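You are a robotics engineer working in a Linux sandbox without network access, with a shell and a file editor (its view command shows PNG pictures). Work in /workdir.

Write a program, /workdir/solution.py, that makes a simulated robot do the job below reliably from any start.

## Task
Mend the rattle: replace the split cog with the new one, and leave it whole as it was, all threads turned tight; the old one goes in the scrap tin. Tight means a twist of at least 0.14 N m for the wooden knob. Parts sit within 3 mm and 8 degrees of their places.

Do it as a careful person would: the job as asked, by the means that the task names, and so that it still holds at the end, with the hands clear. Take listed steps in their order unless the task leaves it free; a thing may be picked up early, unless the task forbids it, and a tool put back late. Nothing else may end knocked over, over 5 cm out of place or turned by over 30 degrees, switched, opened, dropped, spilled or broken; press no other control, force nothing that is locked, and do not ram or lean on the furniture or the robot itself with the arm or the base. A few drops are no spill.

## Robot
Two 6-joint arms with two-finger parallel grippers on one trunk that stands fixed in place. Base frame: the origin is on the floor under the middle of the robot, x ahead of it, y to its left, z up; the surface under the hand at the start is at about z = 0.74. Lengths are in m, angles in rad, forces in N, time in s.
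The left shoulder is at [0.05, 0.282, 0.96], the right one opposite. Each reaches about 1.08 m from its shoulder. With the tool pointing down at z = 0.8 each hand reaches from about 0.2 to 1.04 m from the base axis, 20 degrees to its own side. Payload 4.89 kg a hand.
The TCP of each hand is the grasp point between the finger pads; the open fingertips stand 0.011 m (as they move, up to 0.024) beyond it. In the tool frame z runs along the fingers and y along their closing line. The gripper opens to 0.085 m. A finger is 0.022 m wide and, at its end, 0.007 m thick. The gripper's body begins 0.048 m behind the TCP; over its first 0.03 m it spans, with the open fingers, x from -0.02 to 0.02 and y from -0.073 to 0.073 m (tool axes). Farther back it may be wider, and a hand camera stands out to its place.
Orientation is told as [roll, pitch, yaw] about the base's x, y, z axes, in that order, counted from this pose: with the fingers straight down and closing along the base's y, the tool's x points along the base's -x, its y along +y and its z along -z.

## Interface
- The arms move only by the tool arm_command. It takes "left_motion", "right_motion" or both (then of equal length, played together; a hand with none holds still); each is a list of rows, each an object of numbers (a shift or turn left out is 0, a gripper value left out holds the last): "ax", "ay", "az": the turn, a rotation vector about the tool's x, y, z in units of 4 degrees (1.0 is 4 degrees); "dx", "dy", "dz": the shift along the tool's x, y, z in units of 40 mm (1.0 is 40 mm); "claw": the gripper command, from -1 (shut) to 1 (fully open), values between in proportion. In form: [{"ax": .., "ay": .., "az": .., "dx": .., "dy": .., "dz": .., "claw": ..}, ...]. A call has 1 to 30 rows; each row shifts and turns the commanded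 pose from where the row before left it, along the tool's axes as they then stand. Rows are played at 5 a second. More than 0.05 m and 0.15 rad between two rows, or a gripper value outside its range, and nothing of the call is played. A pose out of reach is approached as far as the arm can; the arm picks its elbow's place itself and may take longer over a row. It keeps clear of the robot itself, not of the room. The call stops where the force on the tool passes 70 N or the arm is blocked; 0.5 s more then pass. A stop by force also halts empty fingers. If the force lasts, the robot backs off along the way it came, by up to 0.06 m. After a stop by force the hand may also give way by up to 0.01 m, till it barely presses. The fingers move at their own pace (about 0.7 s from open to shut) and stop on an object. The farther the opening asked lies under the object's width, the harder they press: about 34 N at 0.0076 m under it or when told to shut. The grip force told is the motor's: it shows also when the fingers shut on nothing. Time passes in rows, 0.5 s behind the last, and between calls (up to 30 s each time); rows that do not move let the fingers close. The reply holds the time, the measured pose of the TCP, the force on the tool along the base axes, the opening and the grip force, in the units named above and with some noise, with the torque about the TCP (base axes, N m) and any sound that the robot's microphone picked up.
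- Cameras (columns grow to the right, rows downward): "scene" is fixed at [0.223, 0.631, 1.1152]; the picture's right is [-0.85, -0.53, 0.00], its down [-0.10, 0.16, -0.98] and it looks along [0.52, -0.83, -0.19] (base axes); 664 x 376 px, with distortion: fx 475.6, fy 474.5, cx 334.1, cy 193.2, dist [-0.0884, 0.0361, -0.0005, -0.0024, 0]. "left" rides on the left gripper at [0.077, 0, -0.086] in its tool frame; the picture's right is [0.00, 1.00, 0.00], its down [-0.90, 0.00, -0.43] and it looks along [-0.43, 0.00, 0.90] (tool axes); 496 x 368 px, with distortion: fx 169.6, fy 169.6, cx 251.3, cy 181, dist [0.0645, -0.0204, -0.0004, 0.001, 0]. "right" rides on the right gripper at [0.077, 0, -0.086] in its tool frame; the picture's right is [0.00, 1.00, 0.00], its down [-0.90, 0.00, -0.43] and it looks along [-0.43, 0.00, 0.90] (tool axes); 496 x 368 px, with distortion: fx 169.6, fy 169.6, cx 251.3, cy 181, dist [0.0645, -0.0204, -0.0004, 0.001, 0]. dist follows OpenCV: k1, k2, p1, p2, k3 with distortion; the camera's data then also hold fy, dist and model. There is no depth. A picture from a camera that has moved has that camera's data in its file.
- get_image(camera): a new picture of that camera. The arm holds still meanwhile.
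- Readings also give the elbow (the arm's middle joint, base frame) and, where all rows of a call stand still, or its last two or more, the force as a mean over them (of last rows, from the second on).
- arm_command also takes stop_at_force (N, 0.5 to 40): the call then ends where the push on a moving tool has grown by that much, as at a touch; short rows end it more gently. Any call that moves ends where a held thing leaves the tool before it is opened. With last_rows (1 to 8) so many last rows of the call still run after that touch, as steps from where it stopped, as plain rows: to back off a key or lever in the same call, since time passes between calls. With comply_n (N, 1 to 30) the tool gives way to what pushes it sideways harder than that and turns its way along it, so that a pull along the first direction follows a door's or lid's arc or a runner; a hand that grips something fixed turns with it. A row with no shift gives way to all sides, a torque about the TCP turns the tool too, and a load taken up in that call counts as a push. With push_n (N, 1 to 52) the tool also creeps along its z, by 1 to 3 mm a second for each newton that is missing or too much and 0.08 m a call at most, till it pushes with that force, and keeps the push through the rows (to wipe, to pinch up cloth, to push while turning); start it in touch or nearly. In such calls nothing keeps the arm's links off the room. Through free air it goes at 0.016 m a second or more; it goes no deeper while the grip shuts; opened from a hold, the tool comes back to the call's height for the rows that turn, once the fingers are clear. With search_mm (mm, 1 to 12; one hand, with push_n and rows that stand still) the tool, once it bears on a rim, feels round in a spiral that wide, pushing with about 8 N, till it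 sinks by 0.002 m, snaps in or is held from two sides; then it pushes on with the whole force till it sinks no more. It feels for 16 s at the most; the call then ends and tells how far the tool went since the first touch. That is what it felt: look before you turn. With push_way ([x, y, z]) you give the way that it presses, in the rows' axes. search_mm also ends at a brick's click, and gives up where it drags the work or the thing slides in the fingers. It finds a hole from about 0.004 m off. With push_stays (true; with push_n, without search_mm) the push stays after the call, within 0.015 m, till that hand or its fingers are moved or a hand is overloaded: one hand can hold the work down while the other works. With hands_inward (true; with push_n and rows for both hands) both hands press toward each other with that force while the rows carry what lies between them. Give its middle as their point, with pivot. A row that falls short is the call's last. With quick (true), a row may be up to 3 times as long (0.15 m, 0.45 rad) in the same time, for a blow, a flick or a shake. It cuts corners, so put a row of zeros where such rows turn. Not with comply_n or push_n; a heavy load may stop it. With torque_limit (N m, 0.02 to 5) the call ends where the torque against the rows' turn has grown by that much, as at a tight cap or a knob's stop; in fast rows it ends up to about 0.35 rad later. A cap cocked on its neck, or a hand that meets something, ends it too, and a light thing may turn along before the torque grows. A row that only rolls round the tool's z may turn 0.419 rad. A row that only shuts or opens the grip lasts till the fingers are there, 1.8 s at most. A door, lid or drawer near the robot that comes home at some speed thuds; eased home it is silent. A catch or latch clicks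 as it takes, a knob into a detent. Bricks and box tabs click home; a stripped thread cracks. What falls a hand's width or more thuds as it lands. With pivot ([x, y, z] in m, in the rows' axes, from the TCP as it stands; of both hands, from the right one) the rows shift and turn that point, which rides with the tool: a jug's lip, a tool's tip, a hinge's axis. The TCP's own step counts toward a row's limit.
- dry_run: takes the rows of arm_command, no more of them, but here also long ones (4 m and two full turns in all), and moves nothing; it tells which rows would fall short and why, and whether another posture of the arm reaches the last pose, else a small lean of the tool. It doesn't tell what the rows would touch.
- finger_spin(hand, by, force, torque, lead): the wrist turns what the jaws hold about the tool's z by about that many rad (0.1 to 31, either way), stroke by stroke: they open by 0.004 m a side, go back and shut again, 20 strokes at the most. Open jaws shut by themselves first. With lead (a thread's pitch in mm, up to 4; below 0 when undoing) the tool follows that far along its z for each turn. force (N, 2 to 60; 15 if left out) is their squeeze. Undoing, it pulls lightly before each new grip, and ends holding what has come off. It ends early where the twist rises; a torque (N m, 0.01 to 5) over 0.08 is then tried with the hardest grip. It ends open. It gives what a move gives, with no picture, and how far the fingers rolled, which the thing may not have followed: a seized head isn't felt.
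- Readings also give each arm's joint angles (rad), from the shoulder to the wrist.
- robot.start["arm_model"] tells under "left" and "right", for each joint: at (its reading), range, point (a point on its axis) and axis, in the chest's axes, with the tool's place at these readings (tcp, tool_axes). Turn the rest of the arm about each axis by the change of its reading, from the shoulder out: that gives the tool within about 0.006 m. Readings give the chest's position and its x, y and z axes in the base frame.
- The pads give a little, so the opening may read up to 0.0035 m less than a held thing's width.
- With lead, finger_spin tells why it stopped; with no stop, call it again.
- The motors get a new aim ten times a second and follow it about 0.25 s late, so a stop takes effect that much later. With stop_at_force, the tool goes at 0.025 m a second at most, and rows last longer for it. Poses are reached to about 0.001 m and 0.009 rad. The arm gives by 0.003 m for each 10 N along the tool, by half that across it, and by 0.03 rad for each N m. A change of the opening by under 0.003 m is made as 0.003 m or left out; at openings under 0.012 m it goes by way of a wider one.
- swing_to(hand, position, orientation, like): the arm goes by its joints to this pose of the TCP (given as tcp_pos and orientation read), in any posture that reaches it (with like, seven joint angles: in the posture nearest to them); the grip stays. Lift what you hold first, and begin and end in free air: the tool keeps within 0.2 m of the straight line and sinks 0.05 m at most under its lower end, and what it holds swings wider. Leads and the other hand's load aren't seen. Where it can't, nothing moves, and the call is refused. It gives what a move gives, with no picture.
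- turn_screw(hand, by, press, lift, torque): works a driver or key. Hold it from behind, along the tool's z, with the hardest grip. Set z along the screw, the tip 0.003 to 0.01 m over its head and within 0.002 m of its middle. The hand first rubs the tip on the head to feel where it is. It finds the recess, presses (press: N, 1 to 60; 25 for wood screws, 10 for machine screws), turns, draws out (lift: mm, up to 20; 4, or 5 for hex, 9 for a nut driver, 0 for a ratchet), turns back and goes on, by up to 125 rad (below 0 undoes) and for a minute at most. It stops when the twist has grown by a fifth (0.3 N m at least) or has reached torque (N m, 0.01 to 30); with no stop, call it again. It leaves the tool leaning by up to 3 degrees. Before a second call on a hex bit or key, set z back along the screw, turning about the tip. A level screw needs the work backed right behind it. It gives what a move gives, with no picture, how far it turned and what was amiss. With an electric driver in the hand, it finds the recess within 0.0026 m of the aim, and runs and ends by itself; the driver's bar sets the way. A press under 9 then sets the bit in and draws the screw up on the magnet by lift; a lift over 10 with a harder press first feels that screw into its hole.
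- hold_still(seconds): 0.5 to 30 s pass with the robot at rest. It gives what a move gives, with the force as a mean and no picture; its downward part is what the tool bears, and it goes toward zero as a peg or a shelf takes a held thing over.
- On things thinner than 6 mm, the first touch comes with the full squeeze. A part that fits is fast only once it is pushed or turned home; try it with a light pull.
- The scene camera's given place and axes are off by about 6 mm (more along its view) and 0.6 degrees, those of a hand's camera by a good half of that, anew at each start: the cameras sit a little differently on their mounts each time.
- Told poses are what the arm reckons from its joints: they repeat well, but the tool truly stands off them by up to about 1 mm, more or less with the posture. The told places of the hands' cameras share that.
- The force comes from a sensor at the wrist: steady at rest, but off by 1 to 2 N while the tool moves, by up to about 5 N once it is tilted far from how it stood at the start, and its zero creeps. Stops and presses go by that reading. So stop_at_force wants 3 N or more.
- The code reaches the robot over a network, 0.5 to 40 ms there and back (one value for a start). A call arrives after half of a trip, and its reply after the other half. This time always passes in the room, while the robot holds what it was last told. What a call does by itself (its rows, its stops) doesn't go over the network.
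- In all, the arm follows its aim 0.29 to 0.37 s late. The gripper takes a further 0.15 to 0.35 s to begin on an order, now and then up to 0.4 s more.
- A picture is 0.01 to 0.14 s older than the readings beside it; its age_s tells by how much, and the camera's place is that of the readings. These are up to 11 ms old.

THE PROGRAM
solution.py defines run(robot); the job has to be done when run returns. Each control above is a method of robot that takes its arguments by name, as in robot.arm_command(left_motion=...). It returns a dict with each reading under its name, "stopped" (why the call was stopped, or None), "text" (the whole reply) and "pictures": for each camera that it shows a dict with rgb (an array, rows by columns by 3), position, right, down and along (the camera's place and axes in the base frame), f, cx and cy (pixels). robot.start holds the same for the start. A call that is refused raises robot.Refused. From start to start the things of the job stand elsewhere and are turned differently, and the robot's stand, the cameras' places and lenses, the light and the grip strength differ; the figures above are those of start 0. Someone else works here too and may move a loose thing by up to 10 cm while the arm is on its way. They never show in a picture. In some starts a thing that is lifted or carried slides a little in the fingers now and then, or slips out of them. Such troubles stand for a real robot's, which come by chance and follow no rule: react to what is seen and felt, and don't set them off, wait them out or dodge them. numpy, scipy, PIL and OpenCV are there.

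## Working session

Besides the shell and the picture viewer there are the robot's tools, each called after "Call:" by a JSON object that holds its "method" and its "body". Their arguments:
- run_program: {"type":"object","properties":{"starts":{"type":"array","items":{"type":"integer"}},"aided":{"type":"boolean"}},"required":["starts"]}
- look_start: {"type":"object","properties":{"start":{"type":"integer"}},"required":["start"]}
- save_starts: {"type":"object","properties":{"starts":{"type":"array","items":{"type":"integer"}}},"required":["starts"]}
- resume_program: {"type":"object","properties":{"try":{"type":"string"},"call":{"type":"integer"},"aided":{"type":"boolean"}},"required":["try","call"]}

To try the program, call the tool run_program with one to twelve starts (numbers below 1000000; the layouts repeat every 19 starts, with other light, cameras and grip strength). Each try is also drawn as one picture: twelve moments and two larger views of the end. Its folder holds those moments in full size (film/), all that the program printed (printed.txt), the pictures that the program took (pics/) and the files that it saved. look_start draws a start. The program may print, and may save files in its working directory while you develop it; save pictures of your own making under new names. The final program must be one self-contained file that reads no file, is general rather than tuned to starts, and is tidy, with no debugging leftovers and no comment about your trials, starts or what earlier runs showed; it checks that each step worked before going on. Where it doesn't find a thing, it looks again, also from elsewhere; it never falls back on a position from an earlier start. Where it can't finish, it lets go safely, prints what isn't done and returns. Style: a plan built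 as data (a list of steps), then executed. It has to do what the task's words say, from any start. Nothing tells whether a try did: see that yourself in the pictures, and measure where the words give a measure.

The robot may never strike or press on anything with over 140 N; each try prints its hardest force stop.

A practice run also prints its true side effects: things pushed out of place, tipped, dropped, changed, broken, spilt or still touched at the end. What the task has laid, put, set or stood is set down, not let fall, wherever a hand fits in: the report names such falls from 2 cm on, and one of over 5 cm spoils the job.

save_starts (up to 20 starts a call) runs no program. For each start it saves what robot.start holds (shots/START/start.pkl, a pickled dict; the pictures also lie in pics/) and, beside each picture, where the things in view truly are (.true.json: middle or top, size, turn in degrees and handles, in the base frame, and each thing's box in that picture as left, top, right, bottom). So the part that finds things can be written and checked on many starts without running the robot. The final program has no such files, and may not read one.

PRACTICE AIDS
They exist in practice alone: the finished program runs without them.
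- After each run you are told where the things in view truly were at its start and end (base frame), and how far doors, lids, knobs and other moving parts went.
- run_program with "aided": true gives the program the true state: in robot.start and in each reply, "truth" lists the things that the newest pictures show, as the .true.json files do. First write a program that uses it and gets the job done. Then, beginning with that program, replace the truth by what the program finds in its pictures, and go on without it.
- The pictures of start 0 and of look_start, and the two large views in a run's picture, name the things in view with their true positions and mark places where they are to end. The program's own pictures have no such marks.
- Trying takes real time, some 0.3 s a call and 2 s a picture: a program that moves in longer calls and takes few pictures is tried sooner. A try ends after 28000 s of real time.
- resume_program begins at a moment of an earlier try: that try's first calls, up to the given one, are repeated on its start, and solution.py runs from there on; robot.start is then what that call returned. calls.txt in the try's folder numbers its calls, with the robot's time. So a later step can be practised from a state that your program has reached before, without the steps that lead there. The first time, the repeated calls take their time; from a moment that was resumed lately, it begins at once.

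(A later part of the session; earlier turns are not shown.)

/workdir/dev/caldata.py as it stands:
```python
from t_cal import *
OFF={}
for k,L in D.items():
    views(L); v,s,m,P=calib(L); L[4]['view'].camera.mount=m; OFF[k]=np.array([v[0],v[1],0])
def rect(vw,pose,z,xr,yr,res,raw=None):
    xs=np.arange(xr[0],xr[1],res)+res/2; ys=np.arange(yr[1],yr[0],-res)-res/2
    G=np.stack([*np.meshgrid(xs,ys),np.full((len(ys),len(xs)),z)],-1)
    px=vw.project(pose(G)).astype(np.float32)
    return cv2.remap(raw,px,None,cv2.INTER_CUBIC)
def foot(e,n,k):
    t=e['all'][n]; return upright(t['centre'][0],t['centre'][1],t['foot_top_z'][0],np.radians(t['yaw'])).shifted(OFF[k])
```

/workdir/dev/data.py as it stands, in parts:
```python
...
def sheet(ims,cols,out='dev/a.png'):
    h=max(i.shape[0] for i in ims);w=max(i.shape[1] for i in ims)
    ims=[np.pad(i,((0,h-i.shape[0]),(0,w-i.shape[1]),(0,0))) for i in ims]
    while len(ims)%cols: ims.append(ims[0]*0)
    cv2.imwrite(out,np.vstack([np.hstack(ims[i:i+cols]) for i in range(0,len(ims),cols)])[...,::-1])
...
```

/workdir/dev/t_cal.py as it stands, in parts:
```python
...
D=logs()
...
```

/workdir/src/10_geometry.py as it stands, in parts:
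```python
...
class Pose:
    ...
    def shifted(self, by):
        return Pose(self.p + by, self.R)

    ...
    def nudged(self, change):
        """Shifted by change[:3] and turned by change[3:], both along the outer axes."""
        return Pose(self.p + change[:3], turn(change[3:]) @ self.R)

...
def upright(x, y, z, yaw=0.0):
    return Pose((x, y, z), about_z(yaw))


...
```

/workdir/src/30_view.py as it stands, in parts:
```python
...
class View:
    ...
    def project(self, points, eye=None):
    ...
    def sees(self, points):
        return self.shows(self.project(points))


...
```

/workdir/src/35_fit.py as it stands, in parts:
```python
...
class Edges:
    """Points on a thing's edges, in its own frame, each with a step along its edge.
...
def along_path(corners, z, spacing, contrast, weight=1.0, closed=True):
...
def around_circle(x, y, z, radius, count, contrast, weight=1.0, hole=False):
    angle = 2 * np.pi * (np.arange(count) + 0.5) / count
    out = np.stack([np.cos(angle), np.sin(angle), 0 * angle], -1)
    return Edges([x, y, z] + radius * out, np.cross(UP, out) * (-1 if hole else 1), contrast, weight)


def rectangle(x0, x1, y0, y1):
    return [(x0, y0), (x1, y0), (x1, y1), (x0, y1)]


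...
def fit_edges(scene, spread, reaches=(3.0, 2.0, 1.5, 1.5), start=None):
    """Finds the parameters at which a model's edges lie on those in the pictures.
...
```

View /workdir/dev/a.png

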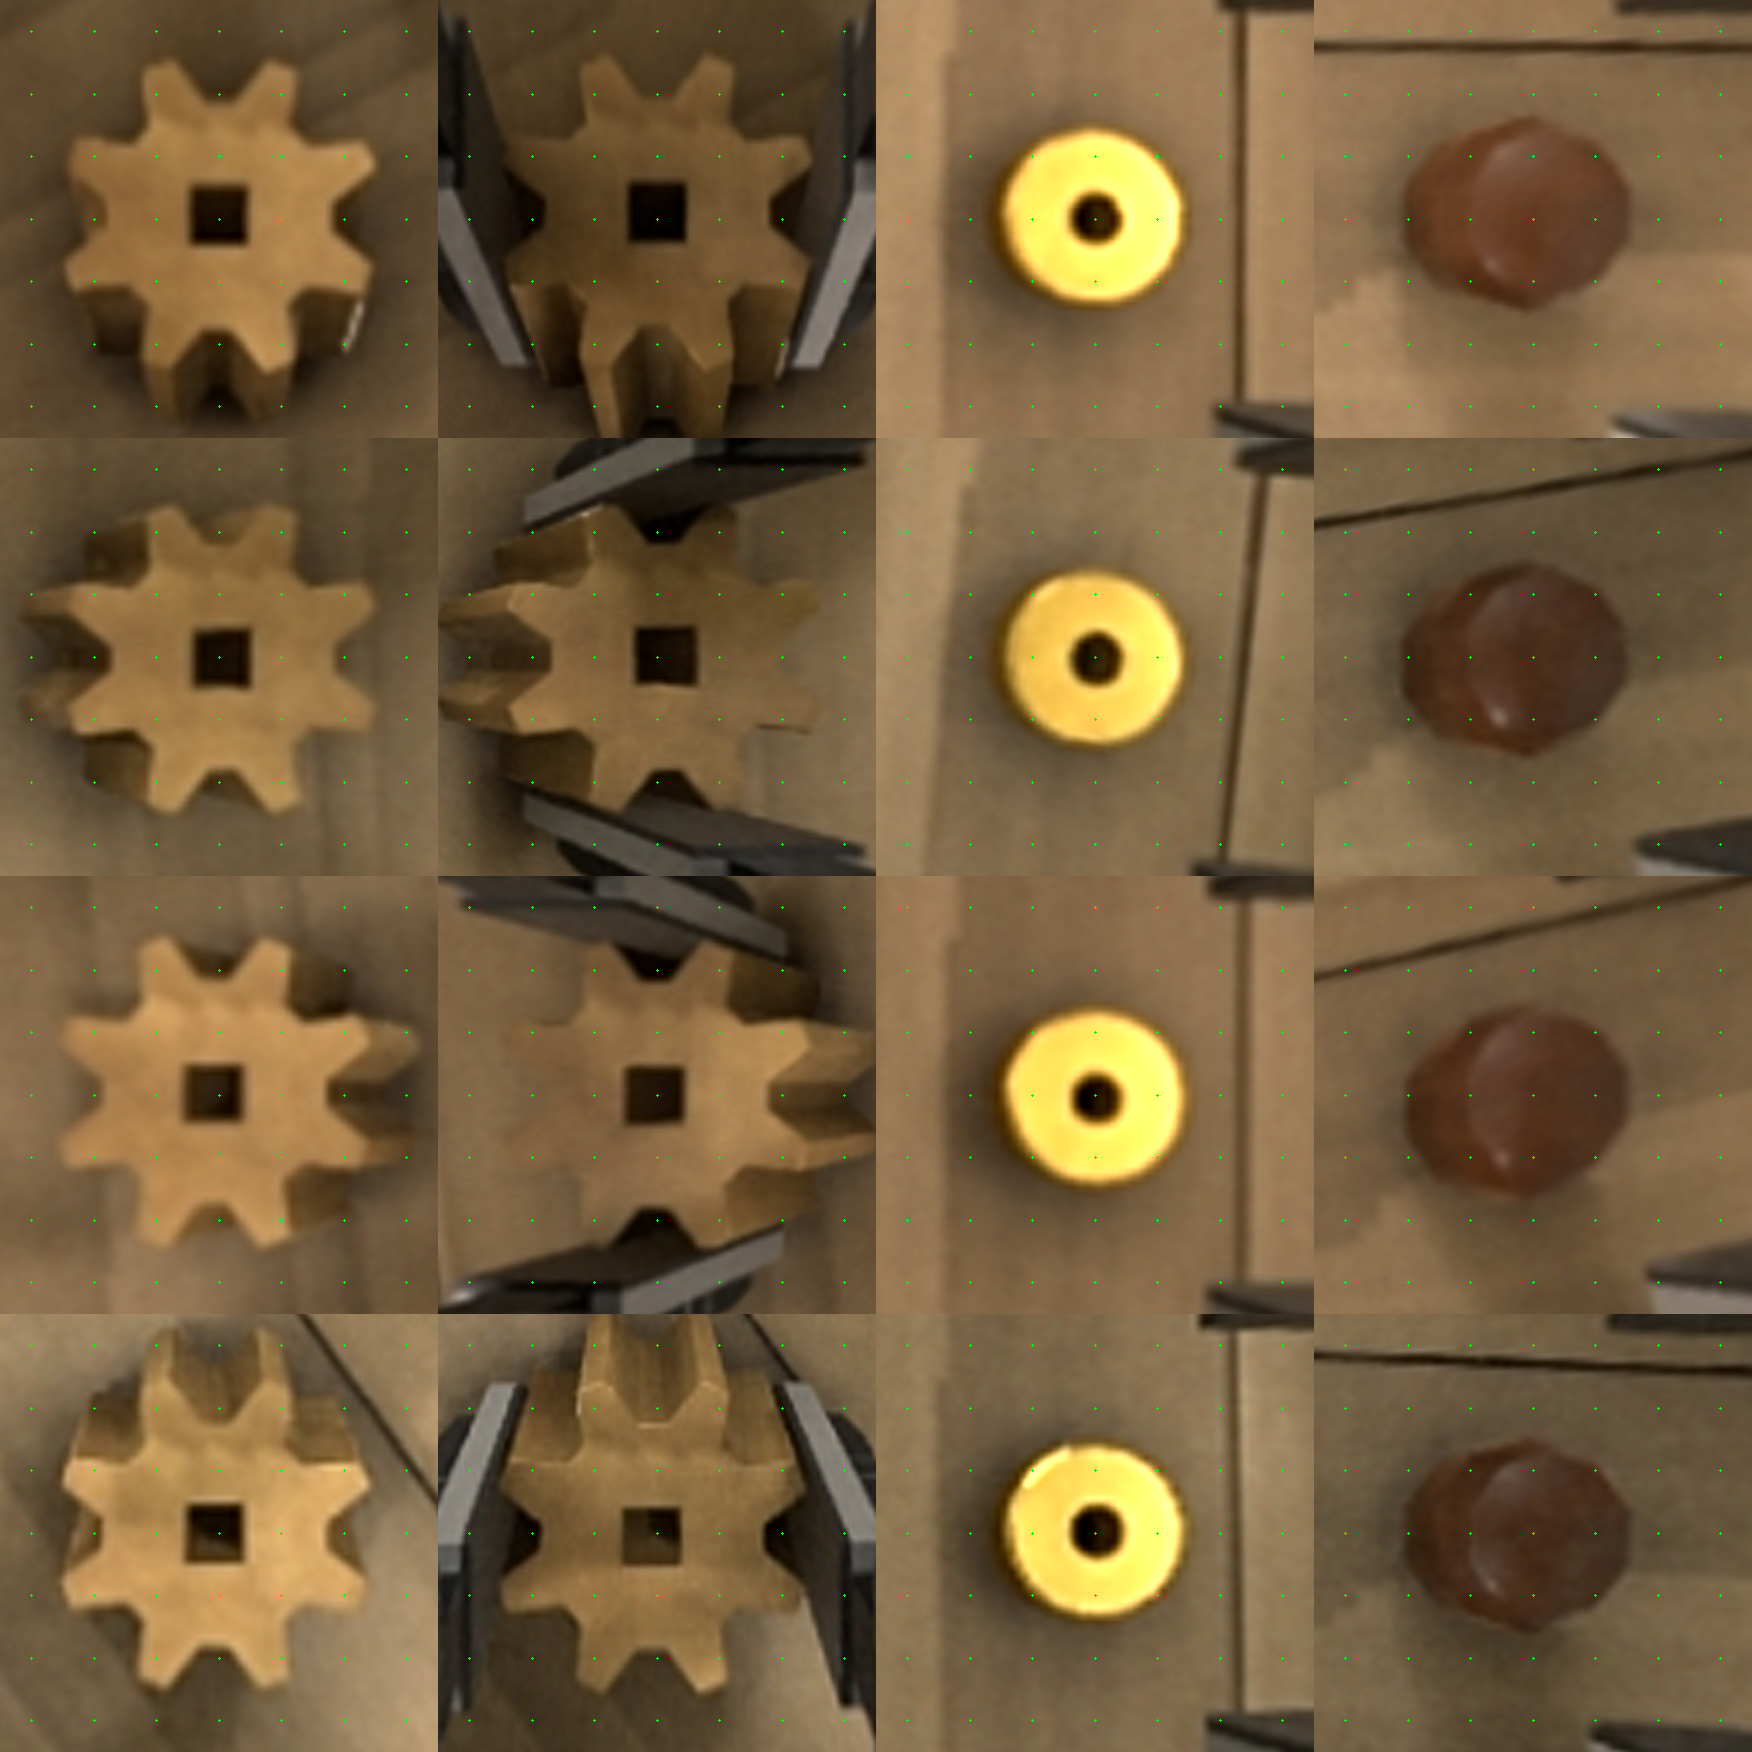

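```bash
cd /workdir; cat >> src/35_fit.py <<'EOF'
def rings(profile, count=48):
    """Points on a turned body, from its profile of (radius, height) pairs."""
    angle = 2 * np.pi * np.arange(count) / count
    return np.concatenate([np.stack([r * np.cos(angle), r * np.sin(angle), 0 * angle + z], -1) for r, z in profile])


def silhouette(body, view, pose, count, contrast, weight=1.0):
    """The outline that a convex body has in this view."""
    angle = 2 * np.pi * np.arange(count) / count
    outward = np.stack([np.cos(angle), np.sin(angle)], -1)
    outermost = np.argmax(view.project(pose(body)) @ outward.T, 0)
    steps = np.stack([outward[:, 1], -outward[:, 0], 0 * angle], -1) @ view.eye.R.T @ pose.R
    return Edges(body[outermost], steps, contrast, weight)


EOF
cat > dev/t_geo.py <<'EOF'
import sys;sys.path.insert(0,'dev')
from caldata import *
def cog_edges(rt=.0264,at=4.2,rr=.0186,ar=15.7,h=.0046):
    P=[];S=[]
    for k in range(8):
        c=[r*np.array([np.cos(np.radians(22.5+45*k+a)),np.sin(np.radians(22.5+45*k+a))]) for r,a in[(rr,-ar),(rt,-at),(rt,at),(rr,ar),(rr,45-ar)]]
        for a,b,sh in zip(c,c[1:],[(.3,.5,.7),(.5,),(.3,.5,.7),(.5,)]):
            for s in sh: P.append([*(a+s*(b-a)),.026]); S.append([*((b-a)/np.linalg.norm(b-a)),0])
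    e=along_path(rectangle(-.0046,.0046,-.0046,.0046)[::-1],.026,.0022,(.5,.5,0)); e.points[:,:2]*=h/.0046
    return Edges(P,S,(.3,.9,-.6))+e
def run(tags,n,make,npar,sp,pool=False):
    out=[]
    for k,L in D.items():
        es=[e for e in L if e['tag'] in tags]
        if not es: continue
        def scene(v): return [(e['view'],make(v[3:],e['view'],foot(e,n,k)),foot(e,n,k).nudged([v[0],v[1],0,0,0,v[2]]),e['view'].eye) for e in es]
        v,s=fit_edges(scene,[.003,.003,.05]+sp,(3,2,1.5,1.5)); print(k,len(es),np.round(v*1000,2),round(s,2)); out.append(v)
    print('median',np.round(np.median(out,0)*1000,2))
run(('pregrasp cog',),'cog',lambda g,vw,P:cog_edges(.0264+g[0],4.2+1000*g[1],.0186+g[2],15.7+1000*g[3],.0046+g[4]),5,[.002]*5)
run(('pregrasp brass collar',),'brass collar',lambda g,vw,P:around_circle(0,0,.01,.014+g[0],32,(.6,.7,-.8))+around_circle(0,0,.01,.0044+g[1],12,(.6,.7,-.8),hole=True),2,[.002]*2)
Z=np.array([0,.007,.014,.02,.0245,.027]); R0=np.array([.012,.0145,.0156,.015,.012,.004])
def knob(g,vw,P):
    e=silhouette(rings(zip(R0,Z)),vw,P,48,(.8,-1.1,-.1))
    i=np.abs(e.points[:,2:3]-Z).argmin(1); e.points[:,:2]*=((R0+g)/R0)[i][:,None]; return e
for it in range(3):
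    allv=[]
    for k,L in D.items():
        es=[e for e in L if e['tag'] in('pregrasp wooden knob','pregrasp brass collar','high wooden knob','hover cog','seated cog','grasped brass collar','pregrasp top cheek') and e['all']['wooden knob']['centre'][2]<.76 and e['view'].sees(foot(e,'wooden knob',k).p)]
        def scene(v): return [(e['view'],knob(v[2:],e['view'],foot(e,'wooden knob',k)),foot(e,'wooden knob',k).nudged([v[0],v[1],0,0,0,0]),e['view'].eye) for e in es]
        v,s=fit_edges(scene,[.003,.003]+[.002]*6,(3,2,1.5,1.5)); allv.append(v)
        if it==2: print(k,len(es),np.round(v*1000,2),round(s,2))
    R0=R0+np.median(allv,0)[2:]; print(R0*1000)
EOF
python dev/t_geo.py
```

```text
010_start10 1 [ 0.14 -0.64 -5.59 -0.12  0.69 -0.4   0.29 -0.27] 0.97
010_start13 1 [-0.09  0.21 -5.2  -0.45  0.83 -0.61  0.07  0.04] 1.0
010_start2 1 [ 0.5  -0.28  4.84 -0.29  0.74 -0.54  0.21  0.03] 0.99
011_start0 3 [ 0.27 -0.   -7.74 -0.26  0.65 -0.55  0.08 -0.07] 0.61
011_start15 1 [ 0.61 -0.3   1.24 -0.17  1.03 -0.36  0.28 -0.1 ] 1.0
011_start18 1 [ 0.19  0.07 -1.   -0.43  0.74 -0.51  0.07  0.13] 1.0
011_start5 1 [  0.4   -0.25 -13.53  -0.18   0.77  -0.37   0.07   0.08] 0.99
011_start9 1 [-0.62  0.25 -7.76 -0.31  0.68 -0.59  0.17  0.09] 0.99
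median [ 0.23 -0.13 -5.4  -0.28  0.74 -0.53  0.12  0.03]
010_start10 2 [-0.74 -0.15  0.   -0.26 -0.53] 0.76
010_start13 2 [-0.09  0.24  0.   -0.7  -0.34] 0.83
010_start2 2 [ 0.1  -0.36  0.   -0.59 -0.34] 0.67
011_start0 2 [-0.11 -0.29  0.   -0.52 -0.47] 0.75
011_start12 1 [ 0.49 -0.03  0.   -0.37 -0.27] 0.61
011_start15 2 [ 0.03  0.23  0.   -0.4  -0.33] 0.68
011_start18 2 [-0.27 -0.49  0.   -0.56 -0.36] 0.76
011_start5 2 [ 0.25  0.06  0.   -0.61 -0.28] 0.7
011_start9 2 [ 0.44  0.29  0.   -0.63 -0.18] 0.82
median [ 0.03 -0.03  0.   -0.56 -0.34]
[11.0565 15.2497 15.2267 14.5635 12.7698  4.    ]
[10.1489 15.0485 15.4932 14.5514 12.9311  4.    ]
010_start10 11 [-0.31 -0.18  0.87  0.44 -0.05 -0.48 -0.74  0.  ] 0.62
010_start13 11 [-0.93  0.36 -0.49  0.17  0.06  0.03 -0.02  0.  ] 0.77
010_start2 11 [-0.04  0.41 -0.04  0.12 -0.14 -0.21  0.04  0.  ] 0.74
011_start0 11 [-1.18  0.46 -0.34 -0.03  0.12 -0.82  0.05  0.  ] 0.75
011_start12 2 [-0.16  0.08 -0.21  0.23 -0.33 -0.14 -0.37  0.  ] 0.71
011_start15 10 [ 0.86 -0.32  0.67  0.55 -0.06 -0.02 -0.59  0.  ] 0.66
011_start18 11 [-1.96  0.55 -0.76 -0.37  0.22  0.12  0.7   0.  ] 0.62
011_start5 11 [-0.09 -0.22  0.05  0.12 -0.22 -0.08 -0.42  0.  ] 0.62
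011_start9 11 [-0.79  0.21 -0.75  0.08 -0.14 -0.32  0.06  0.  ] 0.77
[ 9.9407 15.1703 15.4379 14.4151 12.9118  4.    ]
```

```bash
cd /workdir; cat > dev/t_geo2.py <<'EOF'
import sys;sys.path.insert(0,'dev')
from caldata import *
PAPER=(-.6,.2,.9)
def leaflet(g):
    e=along_path(rectangle(-.21,.21,0,.3),0,.01,PAPER)
    s=e.points[:,1]/.3; a=np.array([-.0965+g[0],.001+g[1]]); b=np.array([.06+g[2],.265+g[3]])
    e.points=np.c_[e.points[:,0]*(1+g[4]/.21),a+s[:,None]*(b-a)]; u=(b-a)/np.linalg.norm(b-a)
    e.steps=np.c_[e.steps[:,0],e.steps[:,1:2]*u]; return e
ims=[]
for k in ['011_start5','010_start2','011_start0']:
    L=D[k]; es=[L[i] for i in(1,2,3,4,6,7)]; P=foot(L[4],'leaflet',k)
    for top in(0.0,.03,.06,.09):
        sc=lambda v:[(e['view'],leaflet(v[:5]+[0,0,top-.06,0,0]),P.nudged([0,0,0,0,0,v[5]]),e['view'].eye) for e in es]
        v,s=fit_edges(sc,[.01,.005,.03,.01,.01,.01],(12,8,6,4,3,2,2)); print(k,top,np.round((v+[0,0,top,0,0,0])*1000,1),round(s,2))
for i in (1,2,6,7):
    im=L[i]['pic']['rgb'].copy(); im=cv2.resize(im,None,fx=2,fy=2)
    for p in L[i]['view'].project(P(leaflet(v[:5]+[0,0,top-.06,0,0]).points)): cv2.circle(im,tuple((p*2).astype(int).tolist()),1,(0,255,0),-1)
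    ims.append(im)
sheet(ims,2)
ims=[]
for k in ['011_start5','011_start12']:
    L=D[k]
    for e in [e for e in L if e['tag'] in('over tin','scrapped')][-3:]:
        im=rect(e['view'],foot(e,'scrap tin',k),.028,(-.09,.09),(-.07,.07),.0003,e['pic']['rgb'])
        for i in range(-8,9):
            for j in range(-6,7): cv2.circle(im,(int(300+i*33.33),int(233+j*33.33)),1,(0,255,0),-1)
        ims.append(im)
    if len(ims)>=6: break
sheet(ims,3,'dev/b.png')
EOF
python dev/t_geo2.py
```

```text
011_start5 0.0 [  1.    4.   40.5 -18.2  -0.6   5.1] 0.75
011_start5 0.03 [  1.    4.1  40.5 -18.2  -0.6   5.1] 0.74
011_start5 0.06 [ 0.9  4.1 53.3  3.8 -0.6  4.7] 0.75
011_start5 0.09 [ 1.   4.1 63.  20.6 -0.5  4.9] 0.74
010_start2 0.0 [  1.4   3.   42.2 -20.2   0.8   5. ] 0.87
010_start2 0.03 [  1.4   3.   42.2 -20.2   0.8   5. ] 0.86
010_start2 0.06 [ 1.4  3.  55.1  2.   0.9  4.8] 0.93
010_start2 0.09 [ 1.4  3.  67.5 23.1  0.9  4.8] 0.88
011_start0 0.0 [ -1.3   4.6  39.  -20.9  -1.4 -15.1] 0.83
011_start0 0.03 [ -1.2   4.4  46.4  -8.   -1.3 -15.1] 0.83
011_start0 0.06 [ -1.2   4.4  46.5  -8.1  -1.3 -15.2] 0.82
011_start0 0.09 [ -1.4   4.7  51.3   0.3  -1.4 -15. ] 0.83
```

View /workdir/dev/b.png

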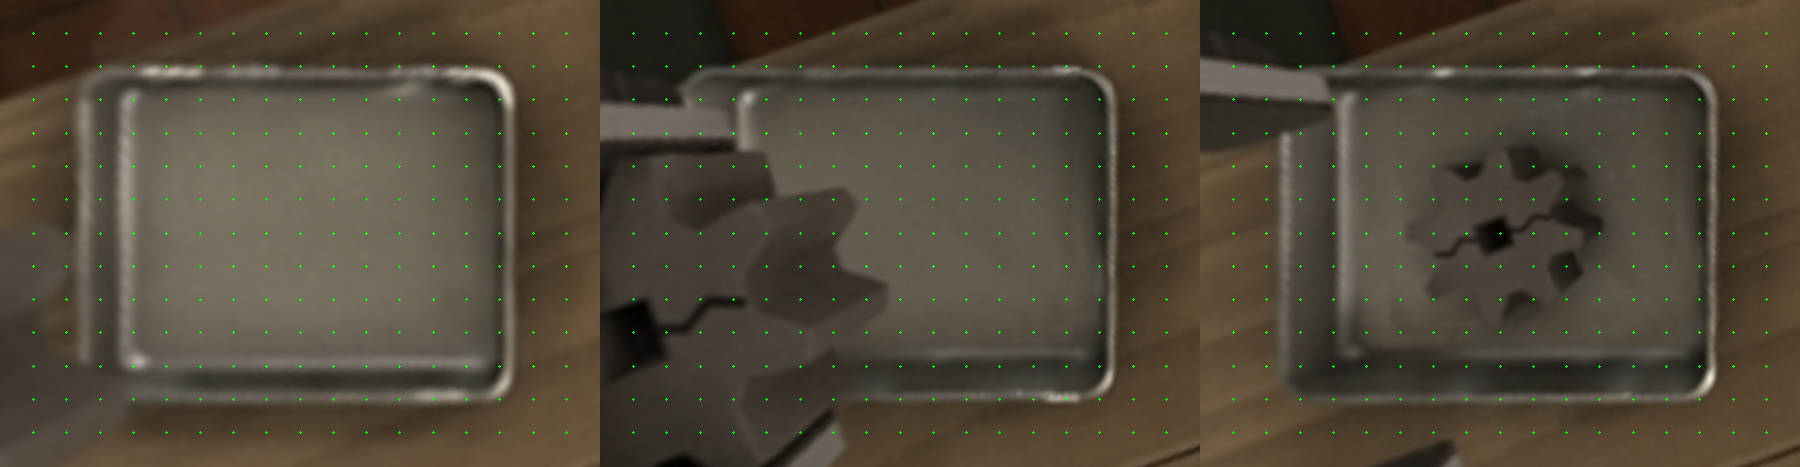

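```bash
cd /workdir; grep -h -i -E "roll|thread|twist" runs/00[3-9]*/printed.txt | cut -c1-520 | sort | uniq | head -12; grep -h -i -E "left the tool|reach|dry" runs/0*/printed.txt | cut -c1-420 | head -12; sed -n 1,40p runs/011_start5/calls.txt | cut -c1-150 | tail -8; ls runs/011_start5
```

```text
     ['fingers rolled: -12.566', 'strokes: 5']
     ['fingers rolled: -3.142', 'strokes: 2', 'stopped: it has come off its thread and is still held']
     ['fingers rolled: 15.708', 'strokes: 6']
     ['fingers rolled: 18.5', 'strokes: 7']
     ['fingers rolled: 3.334', 'strokes: 4', 'stopped: the twist at the wrist rose to the torque asked for']
spin z=0.9268 e=[0. 0. 0.] a=[0 0 0] F=[ 0.2  0.4 -0.3] M=[-0.02  0.    0.02] w=0.0476  ['fingers rolled: -11.886', 'strokes: 6']
spin z=0.9294 e=[0. 0. 0.] a=[0 0 0] F=[ 0.   0.2 -0.4] M=[-0.02  0.02  0.  ] w=0.0476  ['fingers rolled: -12.566', 'strokes: 5']
spin z=0.9331 e=[0. 0. 0.] a=[0 0 0] F=[-0.1 -0.1 -0.2] M=[0.01 0.   0.  ] w=0.0476  ['fingers rolled: -12.566', 'strokes: 5']
spin z=0.9382 e=[0. 0. 0.] a=[0 0 0] F=[-0.1  0.1 -0.3] M=[-0.01 -0.01 -0.02] w=0.032 STOP ['fingers rolled: -3.142', 'strokes: 2', 'stopped: it has come off its thread and is still held']
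spin: t=242.5 p=[0.6496 0.1455 0.9323] o=[0.019, -0.005, 2.435] F=[ 0.  -0.1 -0.8] M=[ 0.    0.01 -0.03] open=0.0316 gf=33.9 stop=it has come off its thread and is still held
spin: t=546.5 p=[0.6507 0.144  0.9257] o=[0.012, 0.009, -0.169] F=[-0.1  0.1 -0.9] M=[ 0.   -0.01 -0.01] open=0.0472 gf=0.0 stop=the twist at the wrist rose to the torque asked for
     ['left hand out of reach, approached as far as the arm can: row 7 (row 7: the arm would meet the other arm; short by 0.031 m and 0.0 rad)']
     ['left hand out of reach, approached as far as the arm can: row 1 (row 1: the arm would meet the other arm; short by 0.038 m and 0.0 rad)']
     ['left hand out of reach, approached as far as the arm can: row 1 (row 1: the arm would meet the other arm; short by 0.039 m and 0.0 rad)']
     ['left hand out of reach, approached as far as the arm can: row 1 (row 1: the arm would meet the other arm; short by 0.004 m and 0.0 rad)']
     ['left hand out of reach, approached as far as the arm can: row 1 (row 1: the arm would meet the other arm; short by 0.038 m and 0.0 rad)']
     ['left hand out of reach, approached as far as the arm can: row 1 (row 1: the arm would meet the other arm; short by 0.037 m and 0.0 rad)']
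{'stopped': None, 'text': 'every row is in reach', 'every row is in reach': '', 'pictures': {}}
stopped in row 11 (left hand): the held thing left the tool; the commanded pose is now the measured one
33 236.7 s finger_spin
34 255.7 s finger_spin
35 255.7 s get_image
36 257.1 s arm_command
37 258.0 s arm_command
38 262.3 s arm_command
39 263.2 s arm_command
40 263.3 s get_image
calls.txt
film
film.png
log.pkl
pics
printed.txt
solution.py
```

```bash
cd /workdir; cat > dev/t_geo3.py <<'EOF'
import sys;sys.path.insert(0,'dev')
from caldata import *
ims=[]
for k,tag,z in [('011_start5','open bare',.111),('011_start5','open bare',.139),('011_start5','calib tilt',.01),('011_start5','pregrasp cog',.01),('011_start5','calib tilt',.04),('011_start15','pregrasp cog',.01)]:
    L=D[k]; e=[e for e in L if e['tag']==tag][-1]; t=e['all']['rattle handle']['centre']; P=upright(t[0],t[1],.74,-QUARTER).shifted(OFF[k])
    im=rect(e['view'],P,z,(-.06,.2),(-.07,.07),.0003,e['pic']['rgb']); im=np.clip(im*1.5,0,255).astype(np.uint8)
    for i in range(-5,20):
        for j in range(-6,7): cv2.circle(im,(int(200+i*33.33),int(233+j*33.33)),1+(i%5==0 and j%5==0),(0,255,0),-1)
    ims.append(im)
sheet(ims,2,'dev/b.png')
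EOF
python dev/t_geo3.py
```

```text
(no output)
```

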